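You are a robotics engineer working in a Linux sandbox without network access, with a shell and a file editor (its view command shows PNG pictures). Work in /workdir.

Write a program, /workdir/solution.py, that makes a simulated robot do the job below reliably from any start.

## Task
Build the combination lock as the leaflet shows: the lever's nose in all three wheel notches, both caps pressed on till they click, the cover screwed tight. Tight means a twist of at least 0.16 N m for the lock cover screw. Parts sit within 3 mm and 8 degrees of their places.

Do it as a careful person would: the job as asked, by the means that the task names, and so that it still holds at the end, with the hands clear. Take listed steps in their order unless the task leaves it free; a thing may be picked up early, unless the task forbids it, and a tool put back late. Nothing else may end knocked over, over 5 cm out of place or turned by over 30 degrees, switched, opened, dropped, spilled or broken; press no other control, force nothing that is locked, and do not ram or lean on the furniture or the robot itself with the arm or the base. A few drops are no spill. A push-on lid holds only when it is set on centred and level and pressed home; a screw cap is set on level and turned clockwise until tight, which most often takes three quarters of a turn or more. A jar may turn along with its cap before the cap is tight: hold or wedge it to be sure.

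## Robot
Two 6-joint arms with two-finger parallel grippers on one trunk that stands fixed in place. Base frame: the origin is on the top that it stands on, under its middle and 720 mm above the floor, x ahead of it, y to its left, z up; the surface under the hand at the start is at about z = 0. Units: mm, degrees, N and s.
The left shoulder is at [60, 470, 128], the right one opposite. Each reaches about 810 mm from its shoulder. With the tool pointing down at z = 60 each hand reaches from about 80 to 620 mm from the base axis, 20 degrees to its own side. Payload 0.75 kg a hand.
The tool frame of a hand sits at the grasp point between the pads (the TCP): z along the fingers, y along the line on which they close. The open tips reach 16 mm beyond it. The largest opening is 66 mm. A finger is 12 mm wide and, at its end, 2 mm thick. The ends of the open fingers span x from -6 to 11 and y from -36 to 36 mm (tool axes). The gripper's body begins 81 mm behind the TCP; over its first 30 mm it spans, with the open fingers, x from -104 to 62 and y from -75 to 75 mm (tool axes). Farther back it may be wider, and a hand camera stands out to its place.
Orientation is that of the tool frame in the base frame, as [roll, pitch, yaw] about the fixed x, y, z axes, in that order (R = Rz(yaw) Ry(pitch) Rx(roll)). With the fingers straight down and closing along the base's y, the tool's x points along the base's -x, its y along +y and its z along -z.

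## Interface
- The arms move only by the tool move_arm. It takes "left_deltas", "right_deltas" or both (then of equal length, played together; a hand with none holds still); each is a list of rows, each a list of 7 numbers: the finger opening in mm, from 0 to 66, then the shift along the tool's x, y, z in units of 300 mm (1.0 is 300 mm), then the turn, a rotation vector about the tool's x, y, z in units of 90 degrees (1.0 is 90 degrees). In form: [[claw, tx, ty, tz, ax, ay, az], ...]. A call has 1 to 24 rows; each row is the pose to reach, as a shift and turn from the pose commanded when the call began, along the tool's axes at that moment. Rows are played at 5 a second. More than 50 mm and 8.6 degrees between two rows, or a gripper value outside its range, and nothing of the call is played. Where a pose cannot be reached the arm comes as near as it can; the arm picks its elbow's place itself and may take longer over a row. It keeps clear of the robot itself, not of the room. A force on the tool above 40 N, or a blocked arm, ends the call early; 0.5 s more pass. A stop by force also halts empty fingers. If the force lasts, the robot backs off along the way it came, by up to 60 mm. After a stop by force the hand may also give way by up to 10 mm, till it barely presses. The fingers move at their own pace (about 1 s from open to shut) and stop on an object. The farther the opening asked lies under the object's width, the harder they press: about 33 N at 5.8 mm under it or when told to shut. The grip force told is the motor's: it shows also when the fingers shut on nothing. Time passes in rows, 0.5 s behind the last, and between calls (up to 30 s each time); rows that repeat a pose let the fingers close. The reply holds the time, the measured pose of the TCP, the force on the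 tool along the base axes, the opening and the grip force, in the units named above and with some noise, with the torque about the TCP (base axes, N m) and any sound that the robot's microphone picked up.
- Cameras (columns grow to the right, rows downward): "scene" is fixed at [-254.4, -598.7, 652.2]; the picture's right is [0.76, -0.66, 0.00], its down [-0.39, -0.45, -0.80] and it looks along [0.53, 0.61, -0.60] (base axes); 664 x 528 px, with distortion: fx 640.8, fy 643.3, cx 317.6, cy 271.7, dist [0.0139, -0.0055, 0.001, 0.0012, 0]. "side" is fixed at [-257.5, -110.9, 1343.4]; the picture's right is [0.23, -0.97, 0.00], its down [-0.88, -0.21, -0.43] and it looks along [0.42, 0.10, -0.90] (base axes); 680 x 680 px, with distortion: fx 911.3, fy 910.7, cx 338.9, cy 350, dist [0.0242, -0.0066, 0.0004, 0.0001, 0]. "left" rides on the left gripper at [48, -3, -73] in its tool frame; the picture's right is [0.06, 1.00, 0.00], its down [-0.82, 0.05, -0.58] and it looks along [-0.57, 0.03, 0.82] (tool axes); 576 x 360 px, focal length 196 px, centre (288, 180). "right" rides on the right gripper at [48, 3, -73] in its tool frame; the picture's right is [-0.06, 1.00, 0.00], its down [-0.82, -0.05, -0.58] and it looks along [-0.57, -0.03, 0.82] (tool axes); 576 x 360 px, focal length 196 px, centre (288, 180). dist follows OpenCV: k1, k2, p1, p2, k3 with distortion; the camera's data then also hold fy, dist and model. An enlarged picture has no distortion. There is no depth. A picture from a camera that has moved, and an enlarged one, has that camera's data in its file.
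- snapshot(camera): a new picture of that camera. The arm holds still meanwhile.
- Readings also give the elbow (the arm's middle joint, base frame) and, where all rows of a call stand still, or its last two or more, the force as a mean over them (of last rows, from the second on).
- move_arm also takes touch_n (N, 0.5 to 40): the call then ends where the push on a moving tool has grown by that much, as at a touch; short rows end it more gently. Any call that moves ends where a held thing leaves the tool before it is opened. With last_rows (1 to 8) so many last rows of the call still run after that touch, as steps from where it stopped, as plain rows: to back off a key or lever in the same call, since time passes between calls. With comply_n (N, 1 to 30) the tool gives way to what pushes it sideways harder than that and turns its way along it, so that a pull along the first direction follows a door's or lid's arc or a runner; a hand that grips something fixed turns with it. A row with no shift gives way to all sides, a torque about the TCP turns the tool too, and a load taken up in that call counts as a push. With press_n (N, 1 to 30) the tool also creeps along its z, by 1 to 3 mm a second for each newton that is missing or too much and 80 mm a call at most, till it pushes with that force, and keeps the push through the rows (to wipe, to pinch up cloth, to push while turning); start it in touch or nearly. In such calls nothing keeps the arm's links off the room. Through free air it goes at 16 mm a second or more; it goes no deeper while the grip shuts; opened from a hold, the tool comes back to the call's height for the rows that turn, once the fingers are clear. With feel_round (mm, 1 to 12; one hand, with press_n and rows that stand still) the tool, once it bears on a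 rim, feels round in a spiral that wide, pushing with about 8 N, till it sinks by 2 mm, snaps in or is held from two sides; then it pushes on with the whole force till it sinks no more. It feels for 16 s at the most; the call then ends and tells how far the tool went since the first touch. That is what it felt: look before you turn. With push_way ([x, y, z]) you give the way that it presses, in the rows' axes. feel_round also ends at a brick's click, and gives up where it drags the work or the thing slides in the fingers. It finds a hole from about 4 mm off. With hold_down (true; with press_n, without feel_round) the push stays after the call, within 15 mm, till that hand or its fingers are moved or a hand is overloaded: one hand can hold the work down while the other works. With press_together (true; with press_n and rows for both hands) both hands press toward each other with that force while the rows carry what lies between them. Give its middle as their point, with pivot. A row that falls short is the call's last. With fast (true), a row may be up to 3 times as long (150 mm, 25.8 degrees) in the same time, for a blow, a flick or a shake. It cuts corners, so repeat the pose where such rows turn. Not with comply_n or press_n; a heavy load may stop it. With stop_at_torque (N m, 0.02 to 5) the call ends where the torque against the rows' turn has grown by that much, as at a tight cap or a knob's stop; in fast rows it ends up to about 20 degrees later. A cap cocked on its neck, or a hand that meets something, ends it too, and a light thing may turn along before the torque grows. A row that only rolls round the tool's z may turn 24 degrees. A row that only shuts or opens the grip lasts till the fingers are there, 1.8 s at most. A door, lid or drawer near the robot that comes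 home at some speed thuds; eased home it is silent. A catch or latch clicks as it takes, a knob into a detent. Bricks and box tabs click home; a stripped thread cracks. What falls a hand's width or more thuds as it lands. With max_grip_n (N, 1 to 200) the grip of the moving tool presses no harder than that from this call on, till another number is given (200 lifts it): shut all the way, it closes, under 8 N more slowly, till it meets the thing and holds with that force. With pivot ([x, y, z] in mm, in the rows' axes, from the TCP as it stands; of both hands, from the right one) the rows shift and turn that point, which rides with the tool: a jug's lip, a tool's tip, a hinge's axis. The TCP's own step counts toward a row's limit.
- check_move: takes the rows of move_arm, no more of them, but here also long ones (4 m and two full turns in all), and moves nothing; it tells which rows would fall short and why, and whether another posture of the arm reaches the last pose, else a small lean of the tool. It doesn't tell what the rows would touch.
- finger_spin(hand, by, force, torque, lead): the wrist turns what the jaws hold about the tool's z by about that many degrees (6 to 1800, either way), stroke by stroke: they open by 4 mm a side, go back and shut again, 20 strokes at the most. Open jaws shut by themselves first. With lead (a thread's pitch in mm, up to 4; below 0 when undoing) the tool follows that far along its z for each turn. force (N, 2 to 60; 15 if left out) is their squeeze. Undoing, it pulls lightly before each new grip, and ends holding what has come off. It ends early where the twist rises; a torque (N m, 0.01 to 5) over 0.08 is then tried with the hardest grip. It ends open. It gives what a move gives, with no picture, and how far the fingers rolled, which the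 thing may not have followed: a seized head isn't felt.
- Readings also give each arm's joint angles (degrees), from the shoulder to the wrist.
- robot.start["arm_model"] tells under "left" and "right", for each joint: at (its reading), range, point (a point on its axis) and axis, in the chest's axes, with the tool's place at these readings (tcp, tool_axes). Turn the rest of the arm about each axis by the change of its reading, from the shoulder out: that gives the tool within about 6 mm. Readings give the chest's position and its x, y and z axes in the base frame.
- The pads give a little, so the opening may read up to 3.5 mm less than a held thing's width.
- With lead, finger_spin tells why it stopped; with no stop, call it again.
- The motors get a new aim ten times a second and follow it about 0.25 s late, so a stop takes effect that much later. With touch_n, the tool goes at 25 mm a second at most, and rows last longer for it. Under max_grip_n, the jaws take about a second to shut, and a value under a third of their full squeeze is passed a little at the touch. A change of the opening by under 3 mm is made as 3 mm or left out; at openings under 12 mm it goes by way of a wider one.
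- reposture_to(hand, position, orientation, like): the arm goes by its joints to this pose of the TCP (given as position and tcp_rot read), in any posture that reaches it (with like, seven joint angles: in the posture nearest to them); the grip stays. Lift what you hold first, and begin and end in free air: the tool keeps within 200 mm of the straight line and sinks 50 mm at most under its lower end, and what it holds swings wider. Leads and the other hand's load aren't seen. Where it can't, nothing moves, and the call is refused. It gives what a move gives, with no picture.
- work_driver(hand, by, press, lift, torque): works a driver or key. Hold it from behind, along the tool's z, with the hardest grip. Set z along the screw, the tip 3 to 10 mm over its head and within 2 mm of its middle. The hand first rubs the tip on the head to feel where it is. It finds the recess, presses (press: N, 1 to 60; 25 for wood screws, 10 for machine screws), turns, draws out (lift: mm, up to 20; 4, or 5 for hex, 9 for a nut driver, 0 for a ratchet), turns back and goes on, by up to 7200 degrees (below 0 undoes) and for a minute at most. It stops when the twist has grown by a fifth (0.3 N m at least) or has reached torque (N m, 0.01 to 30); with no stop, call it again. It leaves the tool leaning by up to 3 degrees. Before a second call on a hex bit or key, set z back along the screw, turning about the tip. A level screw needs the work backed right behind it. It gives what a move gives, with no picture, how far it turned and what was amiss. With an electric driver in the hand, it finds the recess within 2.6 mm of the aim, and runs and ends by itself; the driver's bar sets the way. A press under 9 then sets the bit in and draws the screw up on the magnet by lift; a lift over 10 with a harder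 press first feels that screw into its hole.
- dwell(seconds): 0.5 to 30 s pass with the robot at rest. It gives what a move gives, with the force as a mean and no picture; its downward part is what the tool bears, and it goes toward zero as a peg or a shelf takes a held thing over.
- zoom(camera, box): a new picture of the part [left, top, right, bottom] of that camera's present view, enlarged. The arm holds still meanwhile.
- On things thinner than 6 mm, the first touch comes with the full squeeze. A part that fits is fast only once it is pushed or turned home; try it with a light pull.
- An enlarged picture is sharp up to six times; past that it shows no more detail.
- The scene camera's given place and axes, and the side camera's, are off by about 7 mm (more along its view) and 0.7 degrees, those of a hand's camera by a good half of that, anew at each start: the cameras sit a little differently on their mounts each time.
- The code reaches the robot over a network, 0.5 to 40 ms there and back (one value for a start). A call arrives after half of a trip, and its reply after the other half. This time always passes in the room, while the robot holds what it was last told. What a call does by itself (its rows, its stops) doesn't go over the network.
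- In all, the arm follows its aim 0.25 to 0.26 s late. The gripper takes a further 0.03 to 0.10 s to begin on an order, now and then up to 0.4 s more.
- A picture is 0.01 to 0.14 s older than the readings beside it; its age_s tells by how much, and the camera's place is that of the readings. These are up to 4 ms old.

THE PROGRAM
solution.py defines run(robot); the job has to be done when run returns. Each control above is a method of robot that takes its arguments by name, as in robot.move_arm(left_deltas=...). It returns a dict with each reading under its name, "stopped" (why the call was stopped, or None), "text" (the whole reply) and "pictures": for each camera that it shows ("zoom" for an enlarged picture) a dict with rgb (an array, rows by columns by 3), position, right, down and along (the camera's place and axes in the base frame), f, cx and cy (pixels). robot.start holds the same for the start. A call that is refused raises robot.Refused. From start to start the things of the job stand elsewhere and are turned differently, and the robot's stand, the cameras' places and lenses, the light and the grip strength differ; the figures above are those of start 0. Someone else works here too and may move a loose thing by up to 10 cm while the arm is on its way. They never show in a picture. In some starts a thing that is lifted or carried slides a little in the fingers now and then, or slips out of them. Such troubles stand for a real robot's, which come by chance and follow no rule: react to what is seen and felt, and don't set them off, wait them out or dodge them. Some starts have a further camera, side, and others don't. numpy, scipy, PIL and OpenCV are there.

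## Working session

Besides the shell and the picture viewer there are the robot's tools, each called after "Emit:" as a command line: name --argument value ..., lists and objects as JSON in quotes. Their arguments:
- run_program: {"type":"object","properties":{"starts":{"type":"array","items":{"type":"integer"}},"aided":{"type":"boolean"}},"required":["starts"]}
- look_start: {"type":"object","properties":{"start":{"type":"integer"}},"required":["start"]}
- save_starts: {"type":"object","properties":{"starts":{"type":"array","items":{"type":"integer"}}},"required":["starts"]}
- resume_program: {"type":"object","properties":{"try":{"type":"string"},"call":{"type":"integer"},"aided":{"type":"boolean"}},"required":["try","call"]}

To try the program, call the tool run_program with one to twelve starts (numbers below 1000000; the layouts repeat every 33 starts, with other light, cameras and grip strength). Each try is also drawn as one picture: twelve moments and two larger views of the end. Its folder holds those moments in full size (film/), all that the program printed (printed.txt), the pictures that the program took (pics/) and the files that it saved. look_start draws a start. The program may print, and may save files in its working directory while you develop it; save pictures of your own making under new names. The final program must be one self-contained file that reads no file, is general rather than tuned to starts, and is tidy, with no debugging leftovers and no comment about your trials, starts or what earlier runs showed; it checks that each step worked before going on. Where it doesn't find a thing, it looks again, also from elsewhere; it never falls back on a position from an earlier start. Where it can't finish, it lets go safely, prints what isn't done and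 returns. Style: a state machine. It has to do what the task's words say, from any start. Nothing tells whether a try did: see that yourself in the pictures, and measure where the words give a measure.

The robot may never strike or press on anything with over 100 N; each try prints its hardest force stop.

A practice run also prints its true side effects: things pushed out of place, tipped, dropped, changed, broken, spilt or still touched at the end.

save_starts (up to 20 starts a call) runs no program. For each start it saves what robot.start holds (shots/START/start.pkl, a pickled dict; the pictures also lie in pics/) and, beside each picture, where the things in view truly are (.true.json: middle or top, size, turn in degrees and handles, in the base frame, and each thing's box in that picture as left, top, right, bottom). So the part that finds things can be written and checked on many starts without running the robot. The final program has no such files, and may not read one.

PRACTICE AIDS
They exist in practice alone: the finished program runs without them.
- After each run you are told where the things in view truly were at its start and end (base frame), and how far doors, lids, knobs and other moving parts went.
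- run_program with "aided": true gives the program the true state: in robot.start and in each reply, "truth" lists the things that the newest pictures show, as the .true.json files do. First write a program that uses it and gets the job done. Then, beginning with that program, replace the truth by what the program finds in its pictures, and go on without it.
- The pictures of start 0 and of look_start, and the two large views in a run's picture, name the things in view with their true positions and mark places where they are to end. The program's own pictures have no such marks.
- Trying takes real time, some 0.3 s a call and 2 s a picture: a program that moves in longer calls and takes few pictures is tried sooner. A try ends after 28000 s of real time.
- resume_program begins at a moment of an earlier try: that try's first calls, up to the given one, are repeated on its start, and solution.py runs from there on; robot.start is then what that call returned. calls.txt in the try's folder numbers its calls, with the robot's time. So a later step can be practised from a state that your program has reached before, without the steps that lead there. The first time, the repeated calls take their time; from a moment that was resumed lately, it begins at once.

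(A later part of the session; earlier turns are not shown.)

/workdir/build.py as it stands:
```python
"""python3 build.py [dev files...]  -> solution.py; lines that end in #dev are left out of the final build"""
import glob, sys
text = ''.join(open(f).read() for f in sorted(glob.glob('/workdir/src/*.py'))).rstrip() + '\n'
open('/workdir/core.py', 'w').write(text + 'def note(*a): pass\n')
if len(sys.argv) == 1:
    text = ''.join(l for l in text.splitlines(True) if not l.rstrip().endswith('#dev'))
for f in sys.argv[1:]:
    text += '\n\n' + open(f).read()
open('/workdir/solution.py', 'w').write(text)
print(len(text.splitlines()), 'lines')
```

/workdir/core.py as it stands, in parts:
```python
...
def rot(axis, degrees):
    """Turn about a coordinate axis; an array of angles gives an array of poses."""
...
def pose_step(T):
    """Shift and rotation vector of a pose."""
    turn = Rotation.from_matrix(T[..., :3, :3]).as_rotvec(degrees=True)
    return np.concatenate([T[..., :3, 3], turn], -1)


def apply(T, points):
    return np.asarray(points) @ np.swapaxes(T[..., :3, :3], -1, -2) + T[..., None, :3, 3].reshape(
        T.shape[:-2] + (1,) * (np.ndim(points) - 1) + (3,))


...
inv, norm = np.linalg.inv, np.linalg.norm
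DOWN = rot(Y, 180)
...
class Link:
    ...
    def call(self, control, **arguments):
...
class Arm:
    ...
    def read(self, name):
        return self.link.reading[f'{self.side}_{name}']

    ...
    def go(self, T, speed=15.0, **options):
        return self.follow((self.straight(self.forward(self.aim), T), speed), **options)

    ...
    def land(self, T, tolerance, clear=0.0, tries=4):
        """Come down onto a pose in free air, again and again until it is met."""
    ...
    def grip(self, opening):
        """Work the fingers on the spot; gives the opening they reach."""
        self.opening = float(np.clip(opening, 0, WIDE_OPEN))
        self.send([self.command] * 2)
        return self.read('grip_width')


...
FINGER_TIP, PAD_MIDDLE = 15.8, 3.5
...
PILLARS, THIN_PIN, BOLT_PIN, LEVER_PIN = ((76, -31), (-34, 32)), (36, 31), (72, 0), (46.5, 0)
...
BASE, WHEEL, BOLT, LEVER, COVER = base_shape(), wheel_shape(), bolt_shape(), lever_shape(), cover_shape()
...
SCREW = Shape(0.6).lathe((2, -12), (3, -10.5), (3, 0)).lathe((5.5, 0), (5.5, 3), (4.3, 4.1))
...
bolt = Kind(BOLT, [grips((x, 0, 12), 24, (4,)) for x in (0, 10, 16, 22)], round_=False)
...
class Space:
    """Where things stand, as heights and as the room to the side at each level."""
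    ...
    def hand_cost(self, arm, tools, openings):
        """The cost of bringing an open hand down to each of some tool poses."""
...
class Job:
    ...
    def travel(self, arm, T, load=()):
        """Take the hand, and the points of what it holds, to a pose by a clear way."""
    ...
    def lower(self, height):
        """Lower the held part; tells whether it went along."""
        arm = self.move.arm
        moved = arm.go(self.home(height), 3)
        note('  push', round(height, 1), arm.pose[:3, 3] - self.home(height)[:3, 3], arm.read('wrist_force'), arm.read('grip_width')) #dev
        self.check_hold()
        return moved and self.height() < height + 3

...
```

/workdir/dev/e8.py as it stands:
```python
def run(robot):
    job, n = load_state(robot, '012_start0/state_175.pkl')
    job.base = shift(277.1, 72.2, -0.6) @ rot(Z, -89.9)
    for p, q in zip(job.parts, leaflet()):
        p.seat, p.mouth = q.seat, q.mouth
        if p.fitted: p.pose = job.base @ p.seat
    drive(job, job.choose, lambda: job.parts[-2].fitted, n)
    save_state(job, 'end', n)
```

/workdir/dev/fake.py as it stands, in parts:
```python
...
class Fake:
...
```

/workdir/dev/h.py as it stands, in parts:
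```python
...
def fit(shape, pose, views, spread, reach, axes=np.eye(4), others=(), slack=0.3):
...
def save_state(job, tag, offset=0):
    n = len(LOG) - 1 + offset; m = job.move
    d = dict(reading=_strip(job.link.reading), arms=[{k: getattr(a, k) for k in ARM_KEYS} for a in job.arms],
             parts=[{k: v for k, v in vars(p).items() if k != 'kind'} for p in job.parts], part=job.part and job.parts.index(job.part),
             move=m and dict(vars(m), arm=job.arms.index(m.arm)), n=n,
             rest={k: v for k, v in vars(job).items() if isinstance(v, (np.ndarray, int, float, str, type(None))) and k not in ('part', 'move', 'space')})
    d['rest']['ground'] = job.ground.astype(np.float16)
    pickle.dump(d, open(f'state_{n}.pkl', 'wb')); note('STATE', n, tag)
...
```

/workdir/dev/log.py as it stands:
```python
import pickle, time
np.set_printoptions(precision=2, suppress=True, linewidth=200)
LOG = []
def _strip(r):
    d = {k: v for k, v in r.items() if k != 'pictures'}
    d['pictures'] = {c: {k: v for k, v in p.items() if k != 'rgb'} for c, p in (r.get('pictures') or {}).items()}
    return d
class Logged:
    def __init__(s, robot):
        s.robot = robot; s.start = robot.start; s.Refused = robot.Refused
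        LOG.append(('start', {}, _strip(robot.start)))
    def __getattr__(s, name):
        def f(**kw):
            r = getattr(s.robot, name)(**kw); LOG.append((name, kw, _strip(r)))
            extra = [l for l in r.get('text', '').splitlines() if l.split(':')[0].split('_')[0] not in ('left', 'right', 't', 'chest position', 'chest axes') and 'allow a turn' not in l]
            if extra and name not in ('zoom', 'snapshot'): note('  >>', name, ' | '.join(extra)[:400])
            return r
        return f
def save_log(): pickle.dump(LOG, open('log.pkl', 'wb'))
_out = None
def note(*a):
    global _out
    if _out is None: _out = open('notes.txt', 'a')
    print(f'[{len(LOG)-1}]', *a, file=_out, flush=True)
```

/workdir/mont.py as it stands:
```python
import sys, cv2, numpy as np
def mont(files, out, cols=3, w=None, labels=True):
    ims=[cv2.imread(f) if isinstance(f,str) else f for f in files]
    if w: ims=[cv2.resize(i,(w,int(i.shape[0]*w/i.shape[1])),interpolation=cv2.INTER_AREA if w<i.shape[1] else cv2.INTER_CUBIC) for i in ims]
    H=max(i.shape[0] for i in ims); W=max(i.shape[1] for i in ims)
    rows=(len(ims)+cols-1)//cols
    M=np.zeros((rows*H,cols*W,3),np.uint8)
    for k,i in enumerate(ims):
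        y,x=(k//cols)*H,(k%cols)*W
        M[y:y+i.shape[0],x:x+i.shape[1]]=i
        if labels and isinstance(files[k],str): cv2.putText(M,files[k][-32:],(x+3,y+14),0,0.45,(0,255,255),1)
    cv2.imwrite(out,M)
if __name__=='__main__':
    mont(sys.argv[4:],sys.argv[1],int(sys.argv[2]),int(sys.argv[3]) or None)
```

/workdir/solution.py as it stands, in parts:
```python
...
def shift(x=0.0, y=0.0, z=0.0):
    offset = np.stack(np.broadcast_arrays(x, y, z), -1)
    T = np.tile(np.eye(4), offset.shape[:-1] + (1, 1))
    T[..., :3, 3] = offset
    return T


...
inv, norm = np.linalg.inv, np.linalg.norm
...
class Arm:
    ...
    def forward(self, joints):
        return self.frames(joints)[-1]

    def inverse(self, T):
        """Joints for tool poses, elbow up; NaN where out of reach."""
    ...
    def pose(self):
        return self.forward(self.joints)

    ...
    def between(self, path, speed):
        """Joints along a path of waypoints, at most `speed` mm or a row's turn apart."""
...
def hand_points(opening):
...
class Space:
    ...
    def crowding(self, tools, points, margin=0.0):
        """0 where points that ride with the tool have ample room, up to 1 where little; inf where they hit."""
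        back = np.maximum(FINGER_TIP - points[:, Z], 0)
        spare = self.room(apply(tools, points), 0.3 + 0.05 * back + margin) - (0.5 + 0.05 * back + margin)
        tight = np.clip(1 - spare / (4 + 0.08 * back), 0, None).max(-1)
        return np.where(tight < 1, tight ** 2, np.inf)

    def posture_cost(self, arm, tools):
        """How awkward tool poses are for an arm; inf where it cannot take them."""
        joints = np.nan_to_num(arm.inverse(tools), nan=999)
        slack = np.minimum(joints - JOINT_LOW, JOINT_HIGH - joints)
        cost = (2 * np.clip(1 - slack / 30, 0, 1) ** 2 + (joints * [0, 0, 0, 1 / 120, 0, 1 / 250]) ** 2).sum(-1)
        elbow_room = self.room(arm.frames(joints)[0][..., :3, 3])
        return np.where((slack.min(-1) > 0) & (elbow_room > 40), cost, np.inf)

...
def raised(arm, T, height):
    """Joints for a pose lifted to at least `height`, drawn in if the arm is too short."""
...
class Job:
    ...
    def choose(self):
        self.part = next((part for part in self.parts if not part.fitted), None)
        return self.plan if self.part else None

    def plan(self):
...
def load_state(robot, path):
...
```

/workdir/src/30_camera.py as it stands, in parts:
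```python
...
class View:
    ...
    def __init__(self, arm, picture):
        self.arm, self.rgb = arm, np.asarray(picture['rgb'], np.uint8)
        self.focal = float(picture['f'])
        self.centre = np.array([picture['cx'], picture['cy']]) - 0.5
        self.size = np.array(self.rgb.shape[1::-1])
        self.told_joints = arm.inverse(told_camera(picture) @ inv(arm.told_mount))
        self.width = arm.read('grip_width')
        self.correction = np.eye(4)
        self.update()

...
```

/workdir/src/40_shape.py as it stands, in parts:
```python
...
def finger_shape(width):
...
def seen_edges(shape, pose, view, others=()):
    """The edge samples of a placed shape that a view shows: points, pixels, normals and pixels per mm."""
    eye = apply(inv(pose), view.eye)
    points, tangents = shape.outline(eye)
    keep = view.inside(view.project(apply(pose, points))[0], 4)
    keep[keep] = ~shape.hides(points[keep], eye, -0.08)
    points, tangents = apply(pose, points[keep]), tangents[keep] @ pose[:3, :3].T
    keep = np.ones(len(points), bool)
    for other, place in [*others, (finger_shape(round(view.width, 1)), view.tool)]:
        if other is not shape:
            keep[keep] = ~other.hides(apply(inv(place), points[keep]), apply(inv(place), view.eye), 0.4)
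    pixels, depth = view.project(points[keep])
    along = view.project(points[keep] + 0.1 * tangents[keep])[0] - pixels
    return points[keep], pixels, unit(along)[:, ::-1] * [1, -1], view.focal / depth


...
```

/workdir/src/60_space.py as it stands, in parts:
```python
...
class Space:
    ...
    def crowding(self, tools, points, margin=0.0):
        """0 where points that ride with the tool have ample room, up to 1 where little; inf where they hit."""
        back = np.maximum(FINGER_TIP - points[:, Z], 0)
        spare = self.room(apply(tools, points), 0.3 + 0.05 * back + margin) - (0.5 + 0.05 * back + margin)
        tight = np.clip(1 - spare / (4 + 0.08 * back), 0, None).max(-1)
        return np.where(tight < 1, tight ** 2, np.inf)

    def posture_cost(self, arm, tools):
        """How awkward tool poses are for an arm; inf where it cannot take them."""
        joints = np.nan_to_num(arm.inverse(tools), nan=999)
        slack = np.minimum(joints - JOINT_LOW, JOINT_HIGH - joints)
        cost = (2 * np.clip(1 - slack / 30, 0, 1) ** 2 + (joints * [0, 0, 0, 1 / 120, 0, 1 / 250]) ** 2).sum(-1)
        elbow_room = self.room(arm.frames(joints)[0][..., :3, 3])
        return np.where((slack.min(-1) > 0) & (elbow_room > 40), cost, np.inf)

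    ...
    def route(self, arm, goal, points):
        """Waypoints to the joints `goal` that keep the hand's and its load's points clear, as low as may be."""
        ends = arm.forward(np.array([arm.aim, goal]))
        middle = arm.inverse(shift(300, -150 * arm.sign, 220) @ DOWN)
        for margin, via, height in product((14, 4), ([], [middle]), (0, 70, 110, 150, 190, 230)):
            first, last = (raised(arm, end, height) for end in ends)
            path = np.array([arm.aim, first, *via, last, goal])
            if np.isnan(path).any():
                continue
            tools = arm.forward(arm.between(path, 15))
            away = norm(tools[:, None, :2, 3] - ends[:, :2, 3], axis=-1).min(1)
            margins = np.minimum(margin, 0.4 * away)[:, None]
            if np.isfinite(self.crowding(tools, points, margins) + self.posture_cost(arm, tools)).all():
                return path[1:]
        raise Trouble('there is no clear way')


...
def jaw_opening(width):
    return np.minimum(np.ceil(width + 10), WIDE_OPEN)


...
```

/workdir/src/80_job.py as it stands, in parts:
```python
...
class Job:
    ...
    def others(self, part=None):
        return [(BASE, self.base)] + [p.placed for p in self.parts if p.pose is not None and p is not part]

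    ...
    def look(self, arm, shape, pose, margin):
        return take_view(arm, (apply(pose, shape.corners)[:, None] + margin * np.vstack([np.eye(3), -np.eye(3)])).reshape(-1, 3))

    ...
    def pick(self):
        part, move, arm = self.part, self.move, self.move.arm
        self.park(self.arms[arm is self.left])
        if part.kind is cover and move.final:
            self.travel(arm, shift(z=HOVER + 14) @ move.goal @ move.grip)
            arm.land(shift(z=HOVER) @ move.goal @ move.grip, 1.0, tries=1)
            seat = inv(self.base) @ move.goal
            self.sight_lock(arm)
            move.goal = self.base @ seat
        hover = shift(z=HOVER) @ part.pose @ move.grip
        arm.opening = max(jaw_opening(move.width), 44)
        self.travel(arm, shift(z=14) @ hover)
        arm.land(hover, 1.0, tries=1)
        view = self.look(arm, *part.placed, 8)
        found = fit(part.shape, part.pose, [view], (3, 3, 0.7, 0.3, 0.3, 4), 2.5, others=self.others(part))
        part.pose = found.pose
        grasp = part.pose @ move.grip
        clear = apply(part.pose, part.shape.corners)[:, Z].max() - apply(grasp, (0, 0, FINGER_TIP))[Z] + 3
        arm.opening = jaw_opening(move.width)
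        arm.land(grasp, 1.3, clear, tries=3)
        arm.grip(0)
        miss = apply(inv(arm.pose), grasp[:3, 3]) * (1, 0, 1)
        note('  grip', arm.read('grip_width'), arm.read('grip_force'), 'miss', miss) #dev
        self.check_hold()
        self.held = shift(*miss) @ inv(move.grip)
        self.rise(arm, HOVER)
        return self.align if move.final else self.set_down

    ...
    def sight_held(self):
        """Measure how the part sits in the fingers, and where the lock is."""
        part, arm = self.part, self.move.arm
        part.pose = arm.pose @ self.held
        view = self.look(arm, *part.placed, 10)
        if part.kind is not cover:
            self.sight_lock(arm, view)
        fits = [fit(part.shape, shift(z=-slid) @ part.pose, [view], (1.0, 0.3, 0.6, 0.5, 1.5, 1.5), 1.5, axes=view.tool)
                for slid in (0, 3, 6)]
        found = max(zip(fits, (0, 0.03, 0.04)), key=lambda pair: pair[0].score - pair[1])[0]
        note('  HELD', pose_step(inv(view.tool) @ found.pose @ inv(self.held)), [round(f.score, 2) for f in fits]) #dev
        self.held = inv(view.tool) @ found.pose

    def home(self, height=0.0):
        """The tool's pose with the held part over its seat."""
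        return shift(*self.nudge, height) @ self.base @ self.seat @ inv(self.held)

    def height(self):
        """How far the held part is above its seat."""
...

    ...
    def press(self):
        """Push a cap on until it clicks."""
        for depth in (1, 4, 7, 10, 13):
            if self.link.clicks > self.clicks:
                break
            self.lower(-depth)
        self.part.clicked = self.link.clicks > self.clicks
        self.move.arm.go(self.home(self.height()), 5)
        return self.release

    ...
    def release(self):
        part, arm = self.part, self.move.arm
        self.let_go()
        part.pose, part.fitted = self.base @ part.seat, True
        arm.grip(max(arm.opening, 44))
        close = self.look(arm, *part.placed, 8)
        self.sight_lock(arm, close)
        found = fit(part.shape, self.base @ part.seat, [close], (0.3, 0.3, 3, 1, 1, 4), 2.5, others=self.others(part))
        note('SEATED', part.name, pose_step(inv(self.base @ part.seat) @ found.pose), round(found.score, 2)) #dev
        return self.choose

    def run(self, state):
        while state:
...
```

View /workdir/pics/m1.png

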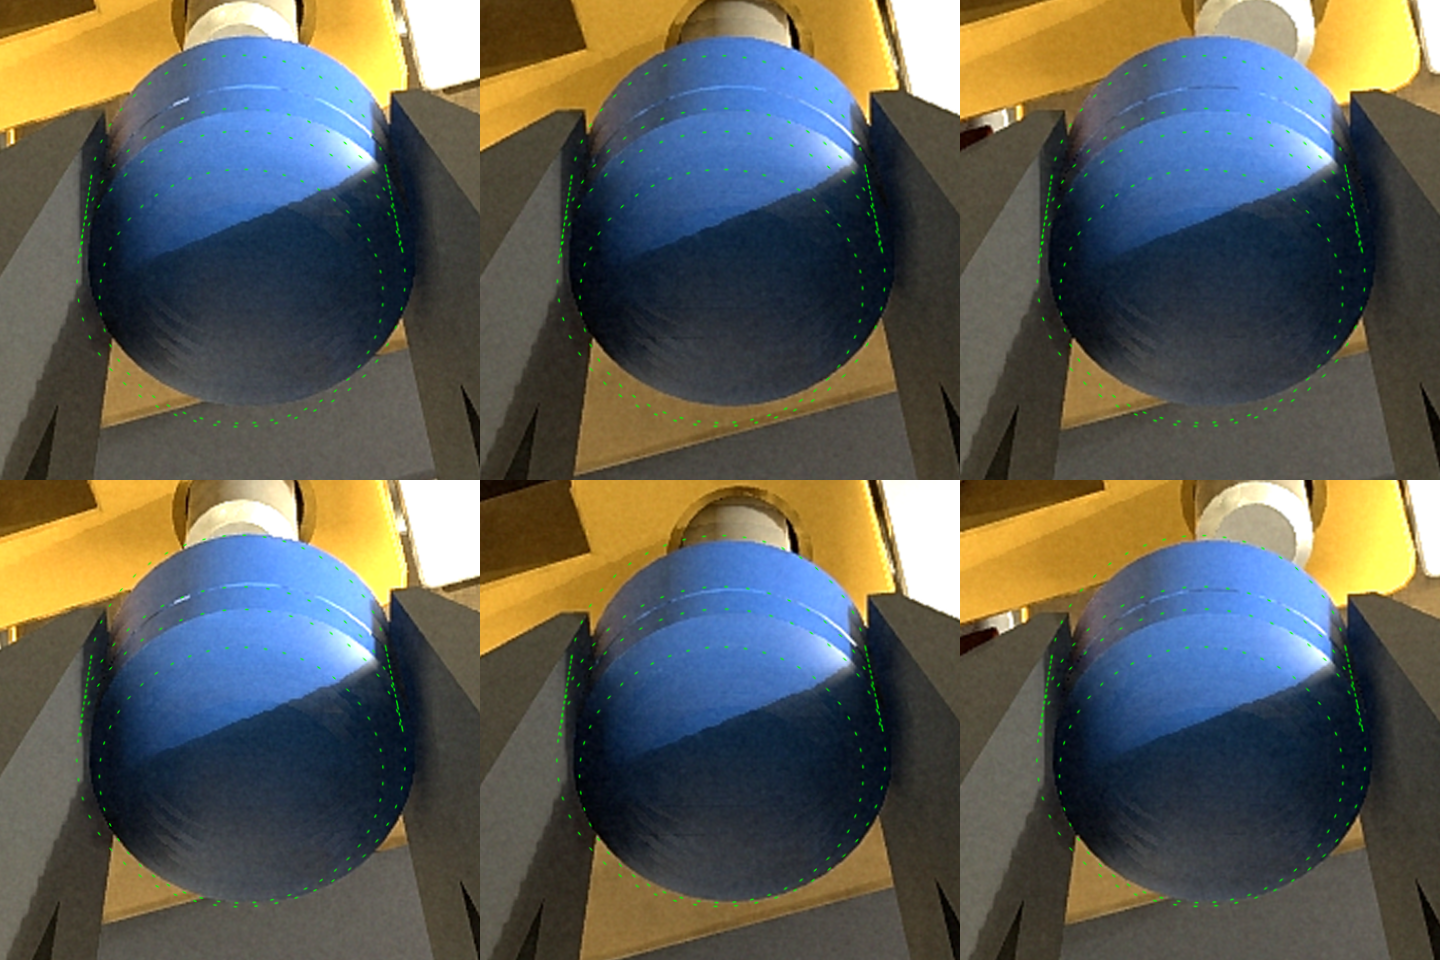

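```bash
cd /workdir && cat > /tmp/t10.py <<'EOF'
import os; os.chdir('/tmp')
import solution as S
from solution import *
from dev.fake import Fake
S.note=lambda *a: print(*a)
class F(Fake):
    pass
f=Fake(0); f.start={}
job,n=load_state(f,'017_start0/state_284.pkl'); job.choose(); job.plan(); m=job.move; arm=m.arm
goal=arm.inverse(shift(z=59)@job.part.pose@m.grip); ends=arm.forward(np.array([arm.aim,goal])); print(arm.aim,goal)
for h in (0,70,110,150,190,230):
    first,last=(raised(arm,e,h) for e in ends); path=np.array([arm.aim,first,last,goal]); tools=arm.forward(arm.between(path,15))
    away = norm(tools[:, None, :2, 3] - ends[:, :2, 3], axis=-1).min(1)
    print(h,last,''.join('.X'[int(b)] for b in ~np.isfinite(job.space.crowding(tools,hand_points(44),np.minimum(4,.4*away)[:,None]))),''.join('.P'[int(b)] for b in ~np.isfinite(job.space.posture_cost(arm,tools))))
EOF
python3 /tmp/t10.py
```

```text
PLAN spring right 10.7 [130. -40.   0.] tilts [35, 35] [ 46.  14. 124. -46.  53. -56.] [ 65.  20. 113.  50.  45.  74.] pt [-1.66  0.   19.17]
[ 69.03  41.65  46.02  -5.07  91.57 -96.26] [ 45.86   6.32 121.01 -40.86  61.19 -65.1 ]
0 [ 45.86   6.32 121.01 -40.86  61.19 -65.1 ] ......................XXXX ..........................
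70 [ 45.86   6.32 121.01 -40.86  61.19 -65.1 ] ......................XXXX ..........................
110 [ 45.86   2.38 118.   -38.68  66.53 -70.05] ......................XXX.XX ............................
150 [ 45.86  -1.08 113.72 -36.91  72.65 -75.11] .............................XXX ................................
190 [ 45.86  -3.53 108.51 -35.76  78.83 -79.79] ..................................XXX .....................................
230 [ 45.86  -4.99 102.35 -35.13  85.03 -84.25] .......................................XXX ..........................................
```

```bash
cd /workdir && python3 - <<'EOF'
s=open('src/60_space.py').read()
s=s.replace("""            margins = np.minimum(margin, 0.4 * away)[:, None]
            if np.isfinite(self.crowding(tools, points, margins) + self.posture_cost(arm, tools)).all():
""","""            tools, margins = tools[away > 6], np.minimum(margin, 0.4 * (away[away > 6, None] - 6))
            if np.isfinite(self.crowding(tools, points, margins) + self.posture_cost(arm, tools)).all():
""")
s=s.replace("tight = np.clip(1 - spare / (4 + 0.08 * back), 0, None).max(-1)","tight = (1 - spare / (4 + 0.08 * back)).max(-1, initial=0)")
s=s.replace("slack.min(-1) > 0","(slack > 0).all(-1)").replace("np.where(((slack > 0).all(-1)) &","np.where((slack > 0).all(-1) &")
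open('src/60_space.py','w').write(s)
s=open('src/40_shape.py').read()
s=s.replace("(finger_shape(round(view.width, 1)), view.tool)]:","(finger_shape(round(view.gap, 1)), view.tool)]:")
open('src/40_shape.py','w').write(s)
s=open('src/30_camera.py').read()
s=s.replace("self.width = arm.read('grip_width')","self.width = self.gap = arm.read('grip_width')")
open('src/30_camera.py','w').write(s)
s=open('src/80_job.py').read()
s=s.replace("        arm.opening = max(jaw_opening(move.width), 44)\n","        arm.opening = jaw_opening(move.width)\n")
s=s.replace("        arm.opening = jaw_opening(move.width)\n        arm.land(grasp","        arm.land(grasp")
s=s.replace("        arm.grip(max(arm.opening, 44))\n","")
s=s.replace("        self.held = shift(*miss) @ inv(move.grip)\n","        self.held = self.gripped = shift(*miss) @ inv(move.grip)\n")
s=s.replace("""        view = self.look(arm, *part.placed, 10)
""","""        view = self.look(arm, *part.placed, 10)
        view.gap = self.move.width + 2
""")
s=s.replace("""        fits = [fit(part.shape, shift(z=-slid) @ part.pose, [view], (1.0, 0.3, 0.6, 0.5, 1.5, 1.5), 1.5, axes=view.tool)
                for slid in (0, 3, 6)]
        found = max(zip(fits, (0, 0.03, 0.04)), key=lambda pair: pair[0].score - pair[1])[0]
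""","""        fits = [fit(part.shape, shift(z=-slid) @ view.tool @ self.gripped, [view], (1.0, 0.15, 0.6, 0.3, 1.5, 1.5), 1.5, axes=view.tool)
                for slid in (0, 3, 6)]
        found = max(zip(fits, (0, 0.03, 0.04)), key=lambda pair: pair[0].score - pair[1])[0]
""").replace("found.pose @ inv(self.held)), [round","found.pose @ inv(self.gripped)), [round")
s=s.replace("""        self.part.clicked = self.link.clicks > self.clicks
        self.move.arm.go(self.home(self.height()), 5)
""","""        if self.link.clicks == self.clicks:
            return self.peck
        self.move.arm.go(self.home(self.height()), 5)
""")
s=s.replace("""        return self.choose

    def run""","""        if part.kind is bolt:
            found = fit(part.shape, self.base @ part.seat, [close], (0.7, 0.7, 0.05, 0.02, 0.02, 1), 1.5, others=self.others(part))
            change = inv(self.base) @ found.pose @ inv(part.seat)
            note('BOLT', pose_step(inv(self.base @ part.seat) @ found.pose)) #dev
            for rider in self.parts:
                if rider.kind in (bolt, lever, lever_cap):
                    rider.seat = shift(*apply(change, rider.seat[:3, 3]) - rider.seat[:3, 3]) @ rider.seat
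        return self.choose

    def run""")
open('src/80_job.py','w').write(s)
EOF
python3 build.py dev/log.py dev/known.py dev/h.py dev/e8.py
```

```text
1322 lines
```

Emit:
resume_program --try "runs/012_start0" --call 175

```text
start 0: the program ran to its end; ended at 712 s after 255 calls; force stops 0; side effects: none; picture: runs/018_start0/film.png
truly, at the start (base frame, mm): brass lock wheel middle [409.0, 357.0, 21.0], turned -58.0 degrees; wheel spacer middle [490.0, 366.0, 20.0], turned -93.0 degrees; steel lock wheel middle [320.0, 271.0, 21.0], turned -153.0 degrees; wheel spacer middle [487.0, 308.0, 20.0], turned -93.0 degrees; copper lock wheel middle [324.0, 361.0, 21.0], turned -23.0 degrees; wheel spacer middle [484.0, 250.0, 20.0], turned -93.0 degrees; drive disc middle [405.0, 267.0, 21.0], turned -93.0 degrees; lock bolt middle [150.0, -320.0, 18.0], turned -67.0 degrees; lock lever middle [143.0, 115.0, 12.0], turned -61.0 degrees; relock spring middle [377.0, -324.0, 8.0], turned -1.0 degrees; relock plunger middle [394.0, -52.0, 11.0], turned 170.0 degrees; lock cover middle [437.0, 51.0, 39.0], turned 79.0 degrees; post cap middle [161.0, 56.0, 6.0], turned 44.0 degrees; lever cap middle [167.0, -217.0, 6.0], turned -114.0 degrees; lock cover screw middle [192.0, -88.0, 4.0], turned 26.0 degrees; lock cover screw middle [98.0, -219.0, 4.0], turned -57.0 degrees
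truly, at the end (base frame, mm): brass lock wheel middle [278.0, 72.0, 37.0], turned -88.0 degrees; steel lock wheel middle [278.0, 72.0, 45.0], turned -89.0 degrees; copper lock wheel middle [278.0, 73.0, 54.0], turned -90.0 degrees; drive disc middle [278.0, 72.0, 64.0], turned -120.0 degrees; lock bolt middle [278.0, 5.0, 47.0], turned -90.0 degrees; lock lever middle [278.0, 34.0, 46.0], turned -91.0 degrees; relock spring middle [309.0, 36.0, 37.0], turned -166.0 degrees; relock plunger middle [309.0, 36.0, 56.0], turned -77.0 degrees; lock cover middle [279.0, 49.0, 62.0], turned -90.0 degrees; post cap middle [278.0, 72.0, 74.0], turned 60.0 degrees; lever cap middle [278.0, 26.0, 64.0], turned -16.0 degrees; lock cover screw middle [251.0, -5.0, 87.0], turned -105.0 degrees; lock cover screw middle [98.0, -219.0, 4.0], turned -57.0 degrees; lock plate middle [278.0, 50.0, 41.0], turned -90.0 degrees; lock parts board middle [295.0, -175.0, 9.0], turned -90.0 degrees; wheel board middle [394.0, 315.0, 13.0], turned -93.0 degrees
```

```bash
cd /workdir && grep -v -e ' land ' -e ' fit ' runs/018_start0/notes.txt | cut -c1-180
```

```text
[0] STATE 175 choose post cap
[0] PLAN bolt right 7.8 [131.95 -43.38  -0.3 ] tilts [5, 5] [ 64. -16. 151.  -5.  49. -46.] [ 82.  27.  93.  -3.  65. -36.] pt [ 2.45 -0.   23.75]
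[6]   grip 23.8 33.3 miss [-0.33 -0.   -0.83]
[12] PLAN bolt right 4.4 final tilts [15, 15] [ 73.  16. 113.  16.  43. 122.] [ 61.  24.  92.   9.  51. 146.] pt [21.64  0.   29.09]
[18]   grip 23.5 32.9 miss [-1.29  0.   -0.09]
[23]   HELD [-0.69  0.57  0.25  0.06  0.43 -0.43] [0.67, 0.58, 0.37]
[23] STATE 198 enter bolt
[25]   push 7.2 [0.87 0.11 0.02] [1.1, 1.4, 1.3] 23.5
[26]   push 0.0 [1.22 0.54 0.55] [2.4, 2.6, 4.2] 23.5
[26] STATE 201 release bolt
[30] SEATED bolt [-0.94 -0.27  1.68 -0.27  0.55  0.24] 0.73
[30] BOLT [-1.06 -0.22  0.01 -0.    0.    0.18]
[30] STATE 205 choose bolt
[30] PLAN lever left 4.7 final tilts [10, 10] [ 78.  10. 120.  -5.  40.  21.] [ 62.  26.  87.   6.  58. -31.] pt [ 5.76 -0.   21.6 ]
[36]   grip 17.5 33.0 miss [-0.59 -0.    0.04]
[41]   HELD [ 1.24 -0.15  0.48 -0.06 -1.17 -0.02] [0.66, 0.65, 0.53]
[41] STATE 216 enter lever
[44]   push 27.0 [ 0.78 -2.56  6.65] [-0.3, 1.2, 11.6] 17.5
[47]   HELD [ 1.23 -0.19  0.7  -0.02 -1.09  0.2 ] [0.65, 0.67, 0.55]
[47]   PECK [ 0.01 -1.3 ]
[47] STATE 222 enter lever
[49]   push 27.0 [ 0.85 -2.13  6.42] [0.7, -2.2, 12.9] 17.5
[52]   HELD [ 1.29 -0.19  0.36 -0.03 -1.52  0.11] [0.66, 0.66, 0.55]
[52]   PECK [-0.01  1.3 ]
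[52] STATE 227 enter lever
[54]   push 27.0 [-0.26 -0.07 -0.72] [-0.6, -1.8, 2.5] 17.5
[55]   push 18.3 [-0.2  -0.05 -0.41] [0.4, -1.2, 1.8] 17.5
[56]   push 10.3 [ 0.05 -0.24  0.78] [0.3, -0.6, 2.2] 17.5
[57]   push 2.3 [0.   0.17 0.47] [0.1, -2.2, 2.8] 17.5
[58]   push 0.0 [0.11 0.07 2.24] [0.9, -0.5, 7.3] 17.5
[58] STATE 233 release lever
[62] SEATED lever [ 0.02  0.27  1.67  0.41  0.12 -1.04] 0.65
[62] STATE 237 choose lever
[62] PLAN lever cap right 3.2 final tilts [5, 5] [ 67.   4. 130.   0.  51.   1.] [ 69.  41.  57.  -5.  81. -96.] pt [ 2.93  0.   17.78]
[68]   grip 14.9 33.1 miss [-0.49 -0.    0.1 ]
[73]   HELD [0.83 0.18 0.09 0.   0.18 0.01] [0.45, 0.41, 0.35]
[73] STATE 248 enter lever cap
[78]   push 2.8 [0.68 0.21 4.14] [0.1, 2.5, 6.5] 14.9
[81]   HELD [ 0.91  0.22 -0.    0.01  0.12  0.02] [0.48, 0.41, 0.35]
[81]   PECK [-1.26  0.33]
[81] STATE 256 enter lever cap
[83]   push 2.8 [0.52 1.18 4.84] [2.0, 6.1, 8.8] 14.9
[86]   HELD [0.82 0.21 0.05 0.02 0.28 0.05] [0.46, 0.4, 0.34]
[86]   PECK [ 1.26 -0.33]
[86] STATE 261 enter lever cap
[91]   push 2.8 [0.02 0.82 3.99] [1.6, 7.3, 8.9] 14.9
[94]   HELD [0.82 0.2  0.09 0.01 0.21 0.01] [0.51, 0.43, 0.33]
[94]   PECK [0.32 1.26]
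[94] STATE 269 enter lever cap
[99]   push 2.8 [-0.61  1.2   5.06] [2.0, 8.4, 10.2] 14.9
[102]   HELD [0.87 0.24 0.06 0.   0.22 0.01] [0.47, 0.42, 0.32]
[102]   PECK [-0.33 -1.26]
[102] STATE 277 enter lever cap
[107]   push 2.8 [0.53 0.42 4.  ] [0.8, 2.4, 5.1] 14.9
[110]   HELD [0.85 0.22 0.06 0.01 0.24 0.03] [0.46, 0.4, 0.33]
[110]   PECK [0. 0.]
[110] STATE 285 enter lever cap
[115]   push 2.8 [-0.7   1.06  4.81] [1.7, 6.8, 9.8] 14.9
[118]   HELD [0.83 0.21 0.06 0.   0.26 0.  ] [0.47, 0.42, 0.35]
[118]   PECK [-2.52  0.64]
[118] STATE 293 enter lever cap
[122]   push 2.8 [0.22 0.77 4.7 ] [2.8, 8.6, 11.3] 14.9
[125]   HELD [0.84 0.17 0.03 0.02 0.39 0.04] [0.46, 0.4, 0.35]
[125]   PECK [ 2.52 -0.65]
[125] STATE 300 enter lever cap
[129]   push 2.8 [-0.81  0.4   4.25] [2.0, 6.6, 10.4] 14.9
[132]   HELD [ 0.87  0.2  -0.01  0.01  0.34  0.02] [0.51, 0.43, 0.35]
[132]   PECK [-1.    2.12]
[132] STATE 307 enter lever cap
[137]   push 2.8 [-0.14  0.48  5.38] [3.3, 8.6, 11.8] 14.9
[140]   HELD [0.88 0.17 0.01 0.01 0.26 0.02] [0.48, 0.42, 0.34]
[140]   PECK [ 0.99 -2.12]
[140] STATE 315 enter lever cap
[142]   push 2.8 [ 0.05 -1.04 -0.42] [-3.2, -7.2, -1.1] 14.9
[143]   push -1 [ 0.25 -0.25  2.37] [3.4, 9.0, 8.5] 14.9
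[144]   push -4 [ 0.25 -0.05  5.37] [0.0, 3.1, 7.9] 14.9
[145]   >> move_arm heard: snap
[145]   push -7 [0.15 0.33 7.18] [1.0, 4.1, 10.1] 14.9
[146] STATE 321 release lever cap
[150] SEATED lever cap [ 0.58  0.35 -0.75  0.28 -0.2  -0.  ] 0.53
[150] STATE 325 choose lever cap
[150] PLAN spring right 10.7 [130. -40.   0.] tilts [35, 35] [ 46.  14. 124. -46.  53. -56.] [ 65.  20. 113.  50.  45.  74.] pt [-1.66  0.   19.17]
[155]   grip 10.8 33.5 miss [ 0.79  0.   -0.4 ]
[162] PLAN spring left 3.2 final tilts [5, 5] [80. 42. 67.  4. 75. 49.] [58. 36. 69.  4. 78. 43.] pt [ 2.72  0.   18.27]
[170]   grip 10.8 33.4 miss [-0.89  0.   -0.53]
[175]   HELD [-0.11 -0.03  0.57 -0.1  -1.01 -0.26] [0.61, 0.62, 0.47]
[175] STATE 350 enter spring
[178]   push 21.3 [-0.03  0.13  0.35] [0.4, -1.7, 3.5] 10.8
[179]   push 13.6 [-0.31  0.12 -0.19] [0.9, -1.6, 2.4] 10.8
[180]   push 5.6 [ 0.12 -0.48  0.91] [-0.4, -0.4, 2.4] 10.8
[181]   push 0.0 [ 0.04 -0.18  0.55] [0.2, -1.4, 5.7] 10.8
[181] STATE 356 release spring
[185] SEATED spring [-0.24  0.23  1.18  0.41  0.1  -0.  ] 0.85
[185] STATE 360 choose spring
[185] PLAN plunger right 5.0 final tilts [20, 20] [  56.   32.   87.  -16.   46. -134.] [56. 43. 57. 20. 76. 97.] pt [-0.26  0.   19.14]
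[192]   grip 12.2 33.1 miss [ 0.5  -0.   -0.68]
[198]   HELD [ 0.41  0.37  0.31  0.07 -0.93  0.65] [0.69, 0.67, 0.5]
[198] STATE 373 enter plunger
[201]   push 5.3 [0.7  0.63 1.32] [1.3, 1.2, 2.7] 12.2
[202]   push 0.0 [0.81 0.5  1.41] [1.7, 2.3, 2.9] 12.2
[202] STATE 377 release plunger
[206] SEATED plunger [-0.8  -0.03 -0.97 -0.4  -0.21 -0.  ] 0.77
[206] STATE 381 choose plunger
[206] PLAN cover left 3.5 final tilts [10, 10] [  51.   39.   60.   -7.   73. -139.] [58. 29. 73.  9. 83. 57.] pt [-8.66  0.   78.74]
[217]   grip 27.6 32.7 miss [-0.59  0.   -1.14]
[222]   HELD [ 0.71 -0.03  0.39 -0.22 -0.23  0.3 ] [0.62, 0.56, 0.38]
[222] STATE 397 enter cover
[227]   push 54.0 [-0.42  0.7  -0.57] [1.9, -4.4, -0.5] 27.6
[228]   push 45.4 [-0.61  1.06  0.42] [2.7, -6.0, -0.4] 27.6
[229]   push 37.4 [-0.51  1.25  3.71] [-1.6, 2.0, -1.9] 27.6
[230]   wiggle 3 0 0 0.2836677899817772 [7.8, -11.4, -3.3]
[231]   push 37.4 [0.79 1.35 5.03] [-4.5, 7.0, -5.4] 27.6
[231] STATE 406 release cover
[235] SEATED cover [-0.55  0.04  1.39 -0.01  2.05 -0.09] 0.56
[235] STATE 410 choose cover
[235] PLAN screw 1 right 8.7 final tilts [51, 25] [ 94.  18. 129. -82.  47. 136.] [ 79.  32.  72. -25.  80. -81.] pt [ 4.87  0.   13.66]
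[241]   grip 9.6 33.3 miss [-0.36 -0.    0.23]
[247]   HELD [0.03 0.36 0.15 0.17 0.   1.96] [0.77, 0.71, 0.56]
[247] STATE 422 enter screw 1
[250]   push 0.0 [ 0.94 -0.57  0.79] [-0.1, 0.1, 2.9] 9.6
[251]   push 0.0 [ 1.24 -1.57  0.99] [-0.7, -1.5, 0.2] 9.6
[251] STATE 426 release screw 1
[255] SEATED screw 1 [ 0.23  0.22 -1.27 -0.2   0.23 -0.  ] 0.25
[255] STATE 430 end
```

```bash
cd /workdir && ls runs/018_start0/ov* | tail -16 | tr '\n' ' '; grep ' fit ' runs/018_start0/notes.txt | tail -16 | cut -c1-120; python3 mont.py pics/m1.png 3 560 $(ls runs/018_start0/ov* | tail -13 | sed -n '1p;5p;6p;8p;9p;13p')
```

```text
runs/018_start0/ov081.jpg runs/018_start0/ov082.jpg runs/018_start0/ov083.jpg runs/018_start0/ov084.jpg runs/018_start0/ov085.jpg runs/018_start0/ov086.jpg runs/018_start0/ov087.jpg runs/018_start0/ov088.jpg runs/018_start0/ov089.jpg runs/018_start0/ov090.jpg runs/018_start0/ov091.jpg runs/018_start0/ov092.jpg runs/018_start0/ov093.jpg runs/018_start0/ov094.jpg runs/018_start0/ov095.jpg runs/018_start0/ov096.jpg [206]   fit 81 BASE [ 0.18 -0.11 -0.   -0.    0.    0.  ] score 0.56 n 432
[206]   fit 82 PLUNGER [ 0.05  0.84 -0.97 -0.21  0.4  -0.  ] score 0.77 n 169
[210]   fit 83 BASE [-0.03  0.22 -0.    0.    0.    0.36] score 0.57 n 386
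[214]   fit 84 COVER [ 0.77 -0.03  1.26  0.12  0.    0.05] score 0.56 n 195
[222]   fit 85 COVER [ 0.55  0.1   0.38 -0.22 -0.23  0.3 ] score 0.62 n 184
[222]   fit 86 COVER [ 1.36  0.04 -1.63 -0.07  0.76  0.3 ] score 0.56 n 184
[222]   fit 87 COVER [ 2.46  0.08 -0.86  0.18  2.88  0.21] score 0.38 n 185
[235]   fit 88 BASE [ 0.11  0.45 -0.   -0.   -0.   -0.08] score 0.64 n 220
[235]   fit 89 COVER [ 0.05 -0.85  1.37  2.05  0.01 -0.09] score 0.56 n 199
[239]   fit 90 SCREW [ 0.71  0.83 -0.62 -0.03  0.06  0.06] score 0.73 n 140
[247]   fit 91 BASE [-0.11  2.59 -0.    0.    0.    0.06] score 0.80 n 77
[247]   fit 92 SCREW [0.03 0.4  0.15 0.17 0.   1.96] score 0.77 n 126
[247]   fit 93 SCREW [ 0.35  0.37 -0.58  0.15  0.44  1.78] score 0.71 n 126
[247]   fit 94 SCREW [0.03 0.17 0.25 0.06 0.   0.69] score 0.56 n 119
[255]   fit 95 BASE [ 0.39  2.66 -0.    0.    0.    0.01] score 0.83 n 77
[255]   fit 96 SCREW [ 0.2  -0.22 -1.27  0.23  0.2  -0.  ] score 0.25 n 130
```

View /workdir/pics/m1.png

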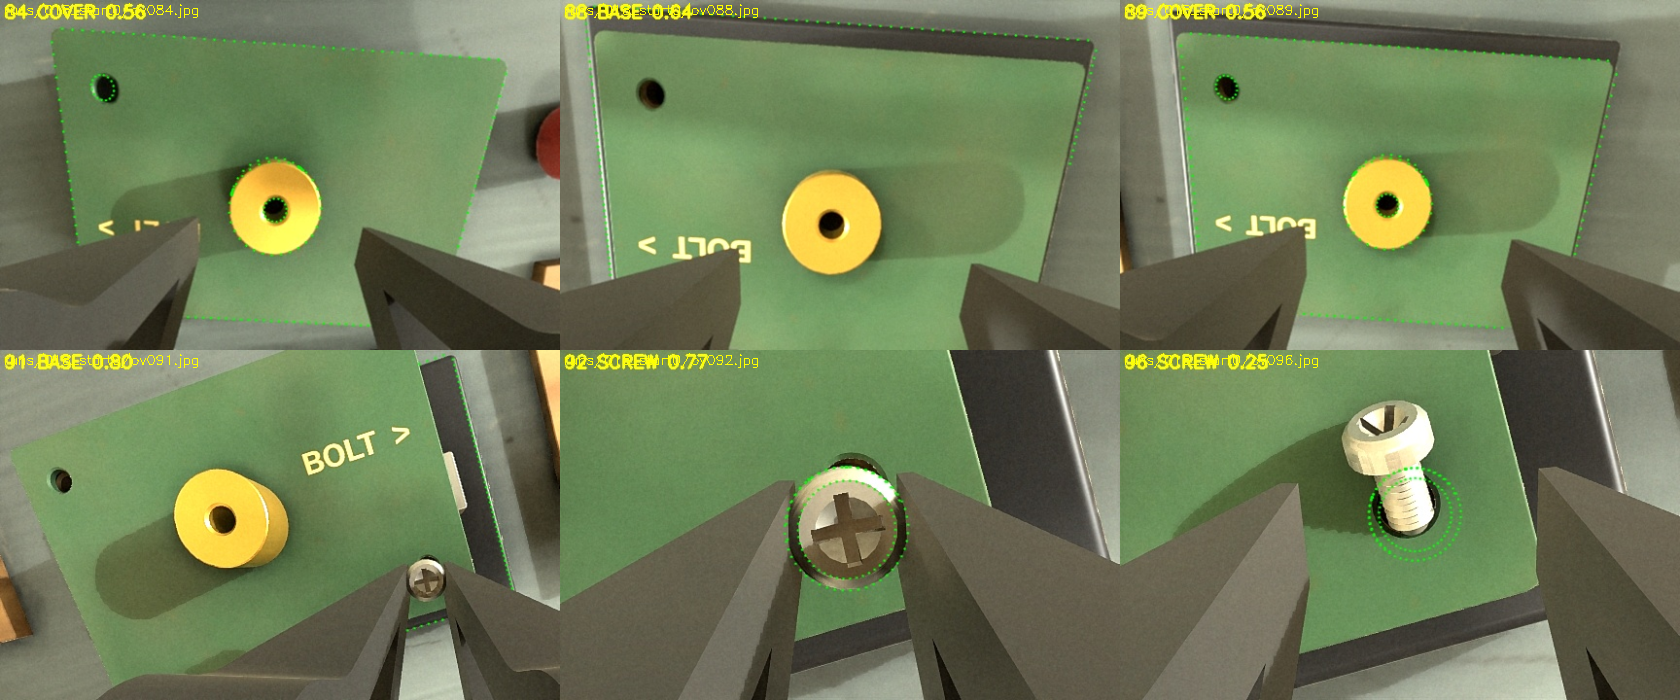

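```bash
cd /workdir
cat > dev/e9.py <<'EOF'
def run(robot):
    job, n = load_state(robot, '018_start0/state_422.pkl'); arm = job.move.arm; part = job.part
    note('diverged?', arm.pose[:3,3] - arm.forward(arm.aim)[:3,3], arm.read('grip_width'))
    cov = job.parts[13]
    arm.land(shift(0, 0, 0) @ job.home(30), 1.0, tries=1); part.pose = arm.pose @ job.held
    v = job.look(arm, COVER, cov.pose, 5)
    f = fit(COVER, cov.pose, [v], (2, 2, 1, .3, .3, .6), 2.5, others=[part.placed]); cov.pose = f.pose
    job.base = cov.pose @ inv(cov.seat)
    arm.land(job.home(part.entry + 3), 0.6)
    for h in (1, -2, -5, -8, -11):
        ok = job.lower(h); note('height', job.height())
        if job.height() > h + 5: break
    job.look(arm, SCREW, arm.pose @ job.held, 10)
    save_state(job, 'pushed', n)
    arm.go(job.home(job.height() - 1), 3); pose = arm.pose @ job.held
    arm.grip(20); arm.go(shift(z=30) @ arm.forward(arm.aim), 8)
    v = job.look(arm, SCREW, pose, 10); f = fit(SCREW, pose, [v], (1, 1, 2, 8, 8, .1), 2.5); note('stands', pose_step(inv(job.base @ job.seat) @ f.pose))
    save_state(job, 'released', n); save_log()
EOF
python3 build.py dev/log.py dev/known.py dev/h.py dev/e9.py
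```

```text
1332 lines
```

Emit:
resume_program --try "runs/018_start0" --call 422

```text
start 0: the program ran to its end; ended at 722 s after 15 calls; force stops 0; side effects: none; picture: runs/019_start0/film.png
truly, at the start (base frame, mm): brass lock wheel middle [409.0, 357.0, 21.0], turned -58.0 degrees; wheel spacer middle [490.0, 366.0, 20.0], turned -93.0 degrees; steel lock wheel middle [320.0, 271.0, 21.0], turned -153.0 degrees; wheel spacer middle [487.0, 308.0, 20.0], turned -93.0 degrees; copper lock wheel middle [324.0, 361.0, 21.0], turned -23.0 degrees; wheel spacer middle [484.0, 250.0, 20.0], turned -93.0 degrees; drive disc middle [405.0, 267.0, 21.0], turned -93.0 degrees; lock bolt middle [150.0, -320.0, 18.0], turned -67.0 degrees; lock lever middle [143.0, 115.0, 12.0], turned -61.0 degrees; relock spring middle [377.0, -324.0, 8.0], turned -1.0 degrees; relock plunger middle [394.0, -52.0, 11.0], turned 170.0 degrees; lock cover middle [437.0, 51.0, 39.0], turned 79.0 degrees; post cap middle [161.0, 56.0, 6.0], turned 44.0 degrees; lever cap middle [167.0, -217.0, 6.0], turned -114.0 degrees; lock cover screw middle [192.0, -88.0, 4.0], turned 26.0 degrees; lock cover screw middle [98.0, -219.0, 4.0], turned -57.0 degrees
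truly, at the end (base frame, mm): brass lock wheel middle [278.0, 72.0, 37.0], turned -88.0 degrees; steel lock wheel middle [278.0, 72.0, 45.0], turned -90.0 degrees; copper lock wheel middle [278.0, 73.0, 54.0], turned -90.0 degrees; drive disc middle [278.0, 72.0, 64.0], turned -120.0 degrees; lock bolt middle [278.0, 5.0, 47.0], turned -90.0 degrees; lock lever middle [278.0, 35.0, 46.0], turned -90.0 degrees; relock spring middle [309.0, 36.0, 37.0], turned -160.0 degrees; relock plunger middle [309.0, 36.0, 56.0], turned -77.0 degrees; lock cover middle [278.0, 49.0, 62.0], turned -91.0 degrees; post cap middle [278.0, 72.0, 74.0], turned 60.0 degrees; lever cap middle [278.0, 26.0, 64.0], turned -39.0 degrees; lock cover screw middle [247.0, -4.0, 87.0], turned 158.0 degrees; lock cover screw middle [98.0, -219.0, 4.0], turned -57.0 degrees; lock plate middle [278.0, 50.0, 41.0], turned -90.0 degrees; lock parts board middle [295.0, -175.0, 9.0], turned -90.0 degrees; wheel board middle [394.0, 315.0, 13.0], turned -93.0 degrees
```

```bash
cd /workdir && cat runs/019_start0/notes.txt | cut -c1-180; python3 mont.py pics/m1.png 3 560 runs/019_start0/ov001.jpg $(ls runs/019_start0/pics/*.png | tail -2 | head -1) runs/019_start0/ov002.jpg
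```

```text
[0] diverged? [-0.7   0.73  0.8 ] 9.6
[1]   land [-0.96  0.09 -2.32] [ 0.12  0.03  0.4  -0.03 -0.37  0.47]
[2]   fit 1 COVER [ 0.51 -0.68  0.12  0.15  0.02 -0.55] score 0.58 n 194
[3]   land [0.85 0.36 1.7 ] [-0.17 -0.02 -0.37  0.24  0.21 -0.31]
[4]   land [-1.26  0.54  1.38] [ 0.18 -0.15  0.01 -0.08  0.   -0.02]
[5]   land [ 0.63 -0.89 -0.33] [ 0.01 -0.13  0.36 -0.29 -0.18  0.02]
[6]   land [ 0.83 -0.78 -0.92] [-0.09  0.09  0.05 -0.05  0.07 -0.06]
[7]   push 1 [ 0.41 -0.35  0.59] [0.7, 2.2, 2.6] 9.6
[7] height 1.587295213518317
[8]   push -2 [ 1.   -0.59  0.9 ] [0.4, 1.2, 2.4] 9.6
[8] height -1.1091555983114603
[9]   push -5 [ 0.91 -0.2   3.3 ] [0.1, -1.6, 5.6] 9.6
[9] height -1.7110648948878548
[10]   push -8 [ 0.81 -0.21  6.28] [-0.8, 2.8, 11.4] 9.6
[10] height -1.67819144524789
[11] STATE 433 pushed
[15]   fit 2 SCREW [-0.38  1.58 -1.12 -2.5   1.15 -0.  ] score 0.75 n 130
[15] stands [-0.21 -1.17 -2.41  2.67 -0.26 -0.45]
[15] STATE 437 released
```

View /workdir/pics/m1.png

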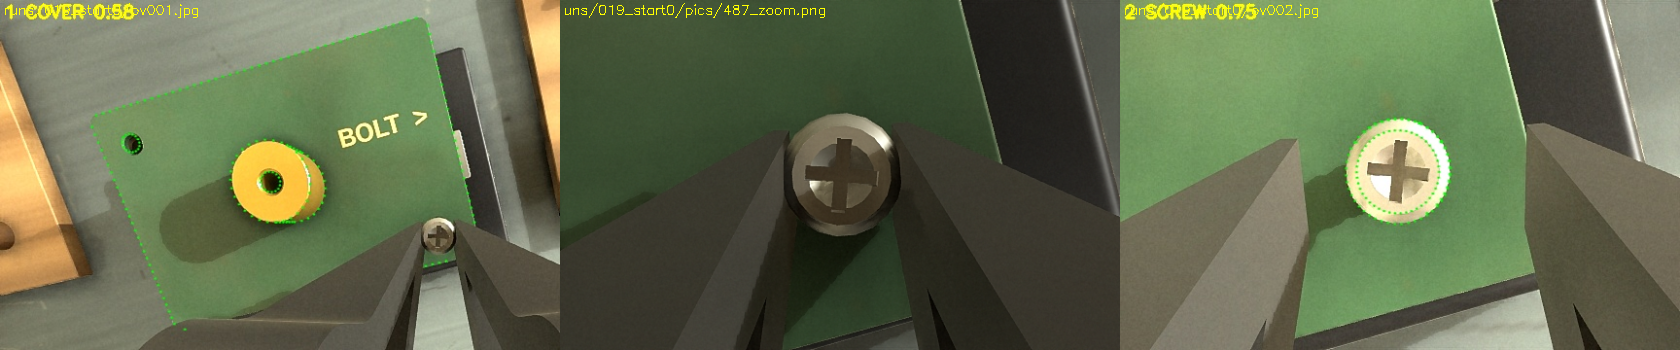

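```bash
cd /workdir && cat > dev/e9.py <<'EOF'
def run(robot):
    job, n = load_state(robot, '019_start0/state_437.pkl'); arm = job.move.arm; part = job.part
    pose = job.base @ shift(*PILLARS[0], 90.5)
    job.space = Space(job.ground, job.others(part))
    tools = shift(*pose[:3, 3]) @ rot(Z, np.arange(0, 360, 10.)) @ DOWN @ shift(z=-FINGER_TIP)
    q = arm.inverse(tools); cost = job.space.hand_cost(arm, tools, np.full(36, 20.)); note(cost.round(1), q[:, 5].round())
    T = tools[np.argmin(cost + abs(q[:, 5] + 0) / 30)]
    arm.opening = 20
    job.travel(arm, shift(z=45) @ T); arm.land(shift(z=12) @ T, 1.0, tries=1)
    v = job.look(arm, SCREW, pose, 10); f = fit(SCREW, pose, [v], (2, 2, .3, 1, 1, .1), 2.5)
    T = shift(*f.pose[:2, 3] - pose[:2, 3]) @ T
    arm.land(T, 0.6, 6)
    save_state(job, 'ready', n)
    for k in range(3):
        r = job.link.call('finger_spin', hand=arm.side, by=1800, force=20, torque=0.2, lead=1.0)
        note(r['text'].splitlines()[-3:], 'z', arm.pose[:3, 3] - T[:3, 3], arm.joints, arm.read('grip_width'), arm.read('wrist_force'), arm.read('torque'), r['t'])
        v = job.look(arm, SCREW, pose, 14)
        save_state(job, 'spun', n)
        if 'twist' in r['text'] or 'tight' in r['text']: break
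    save_log()
EOF
python3 build.py dev/log.py dev/known.py dev/h.py dev/e9.py
```

```text
1334 lines
```

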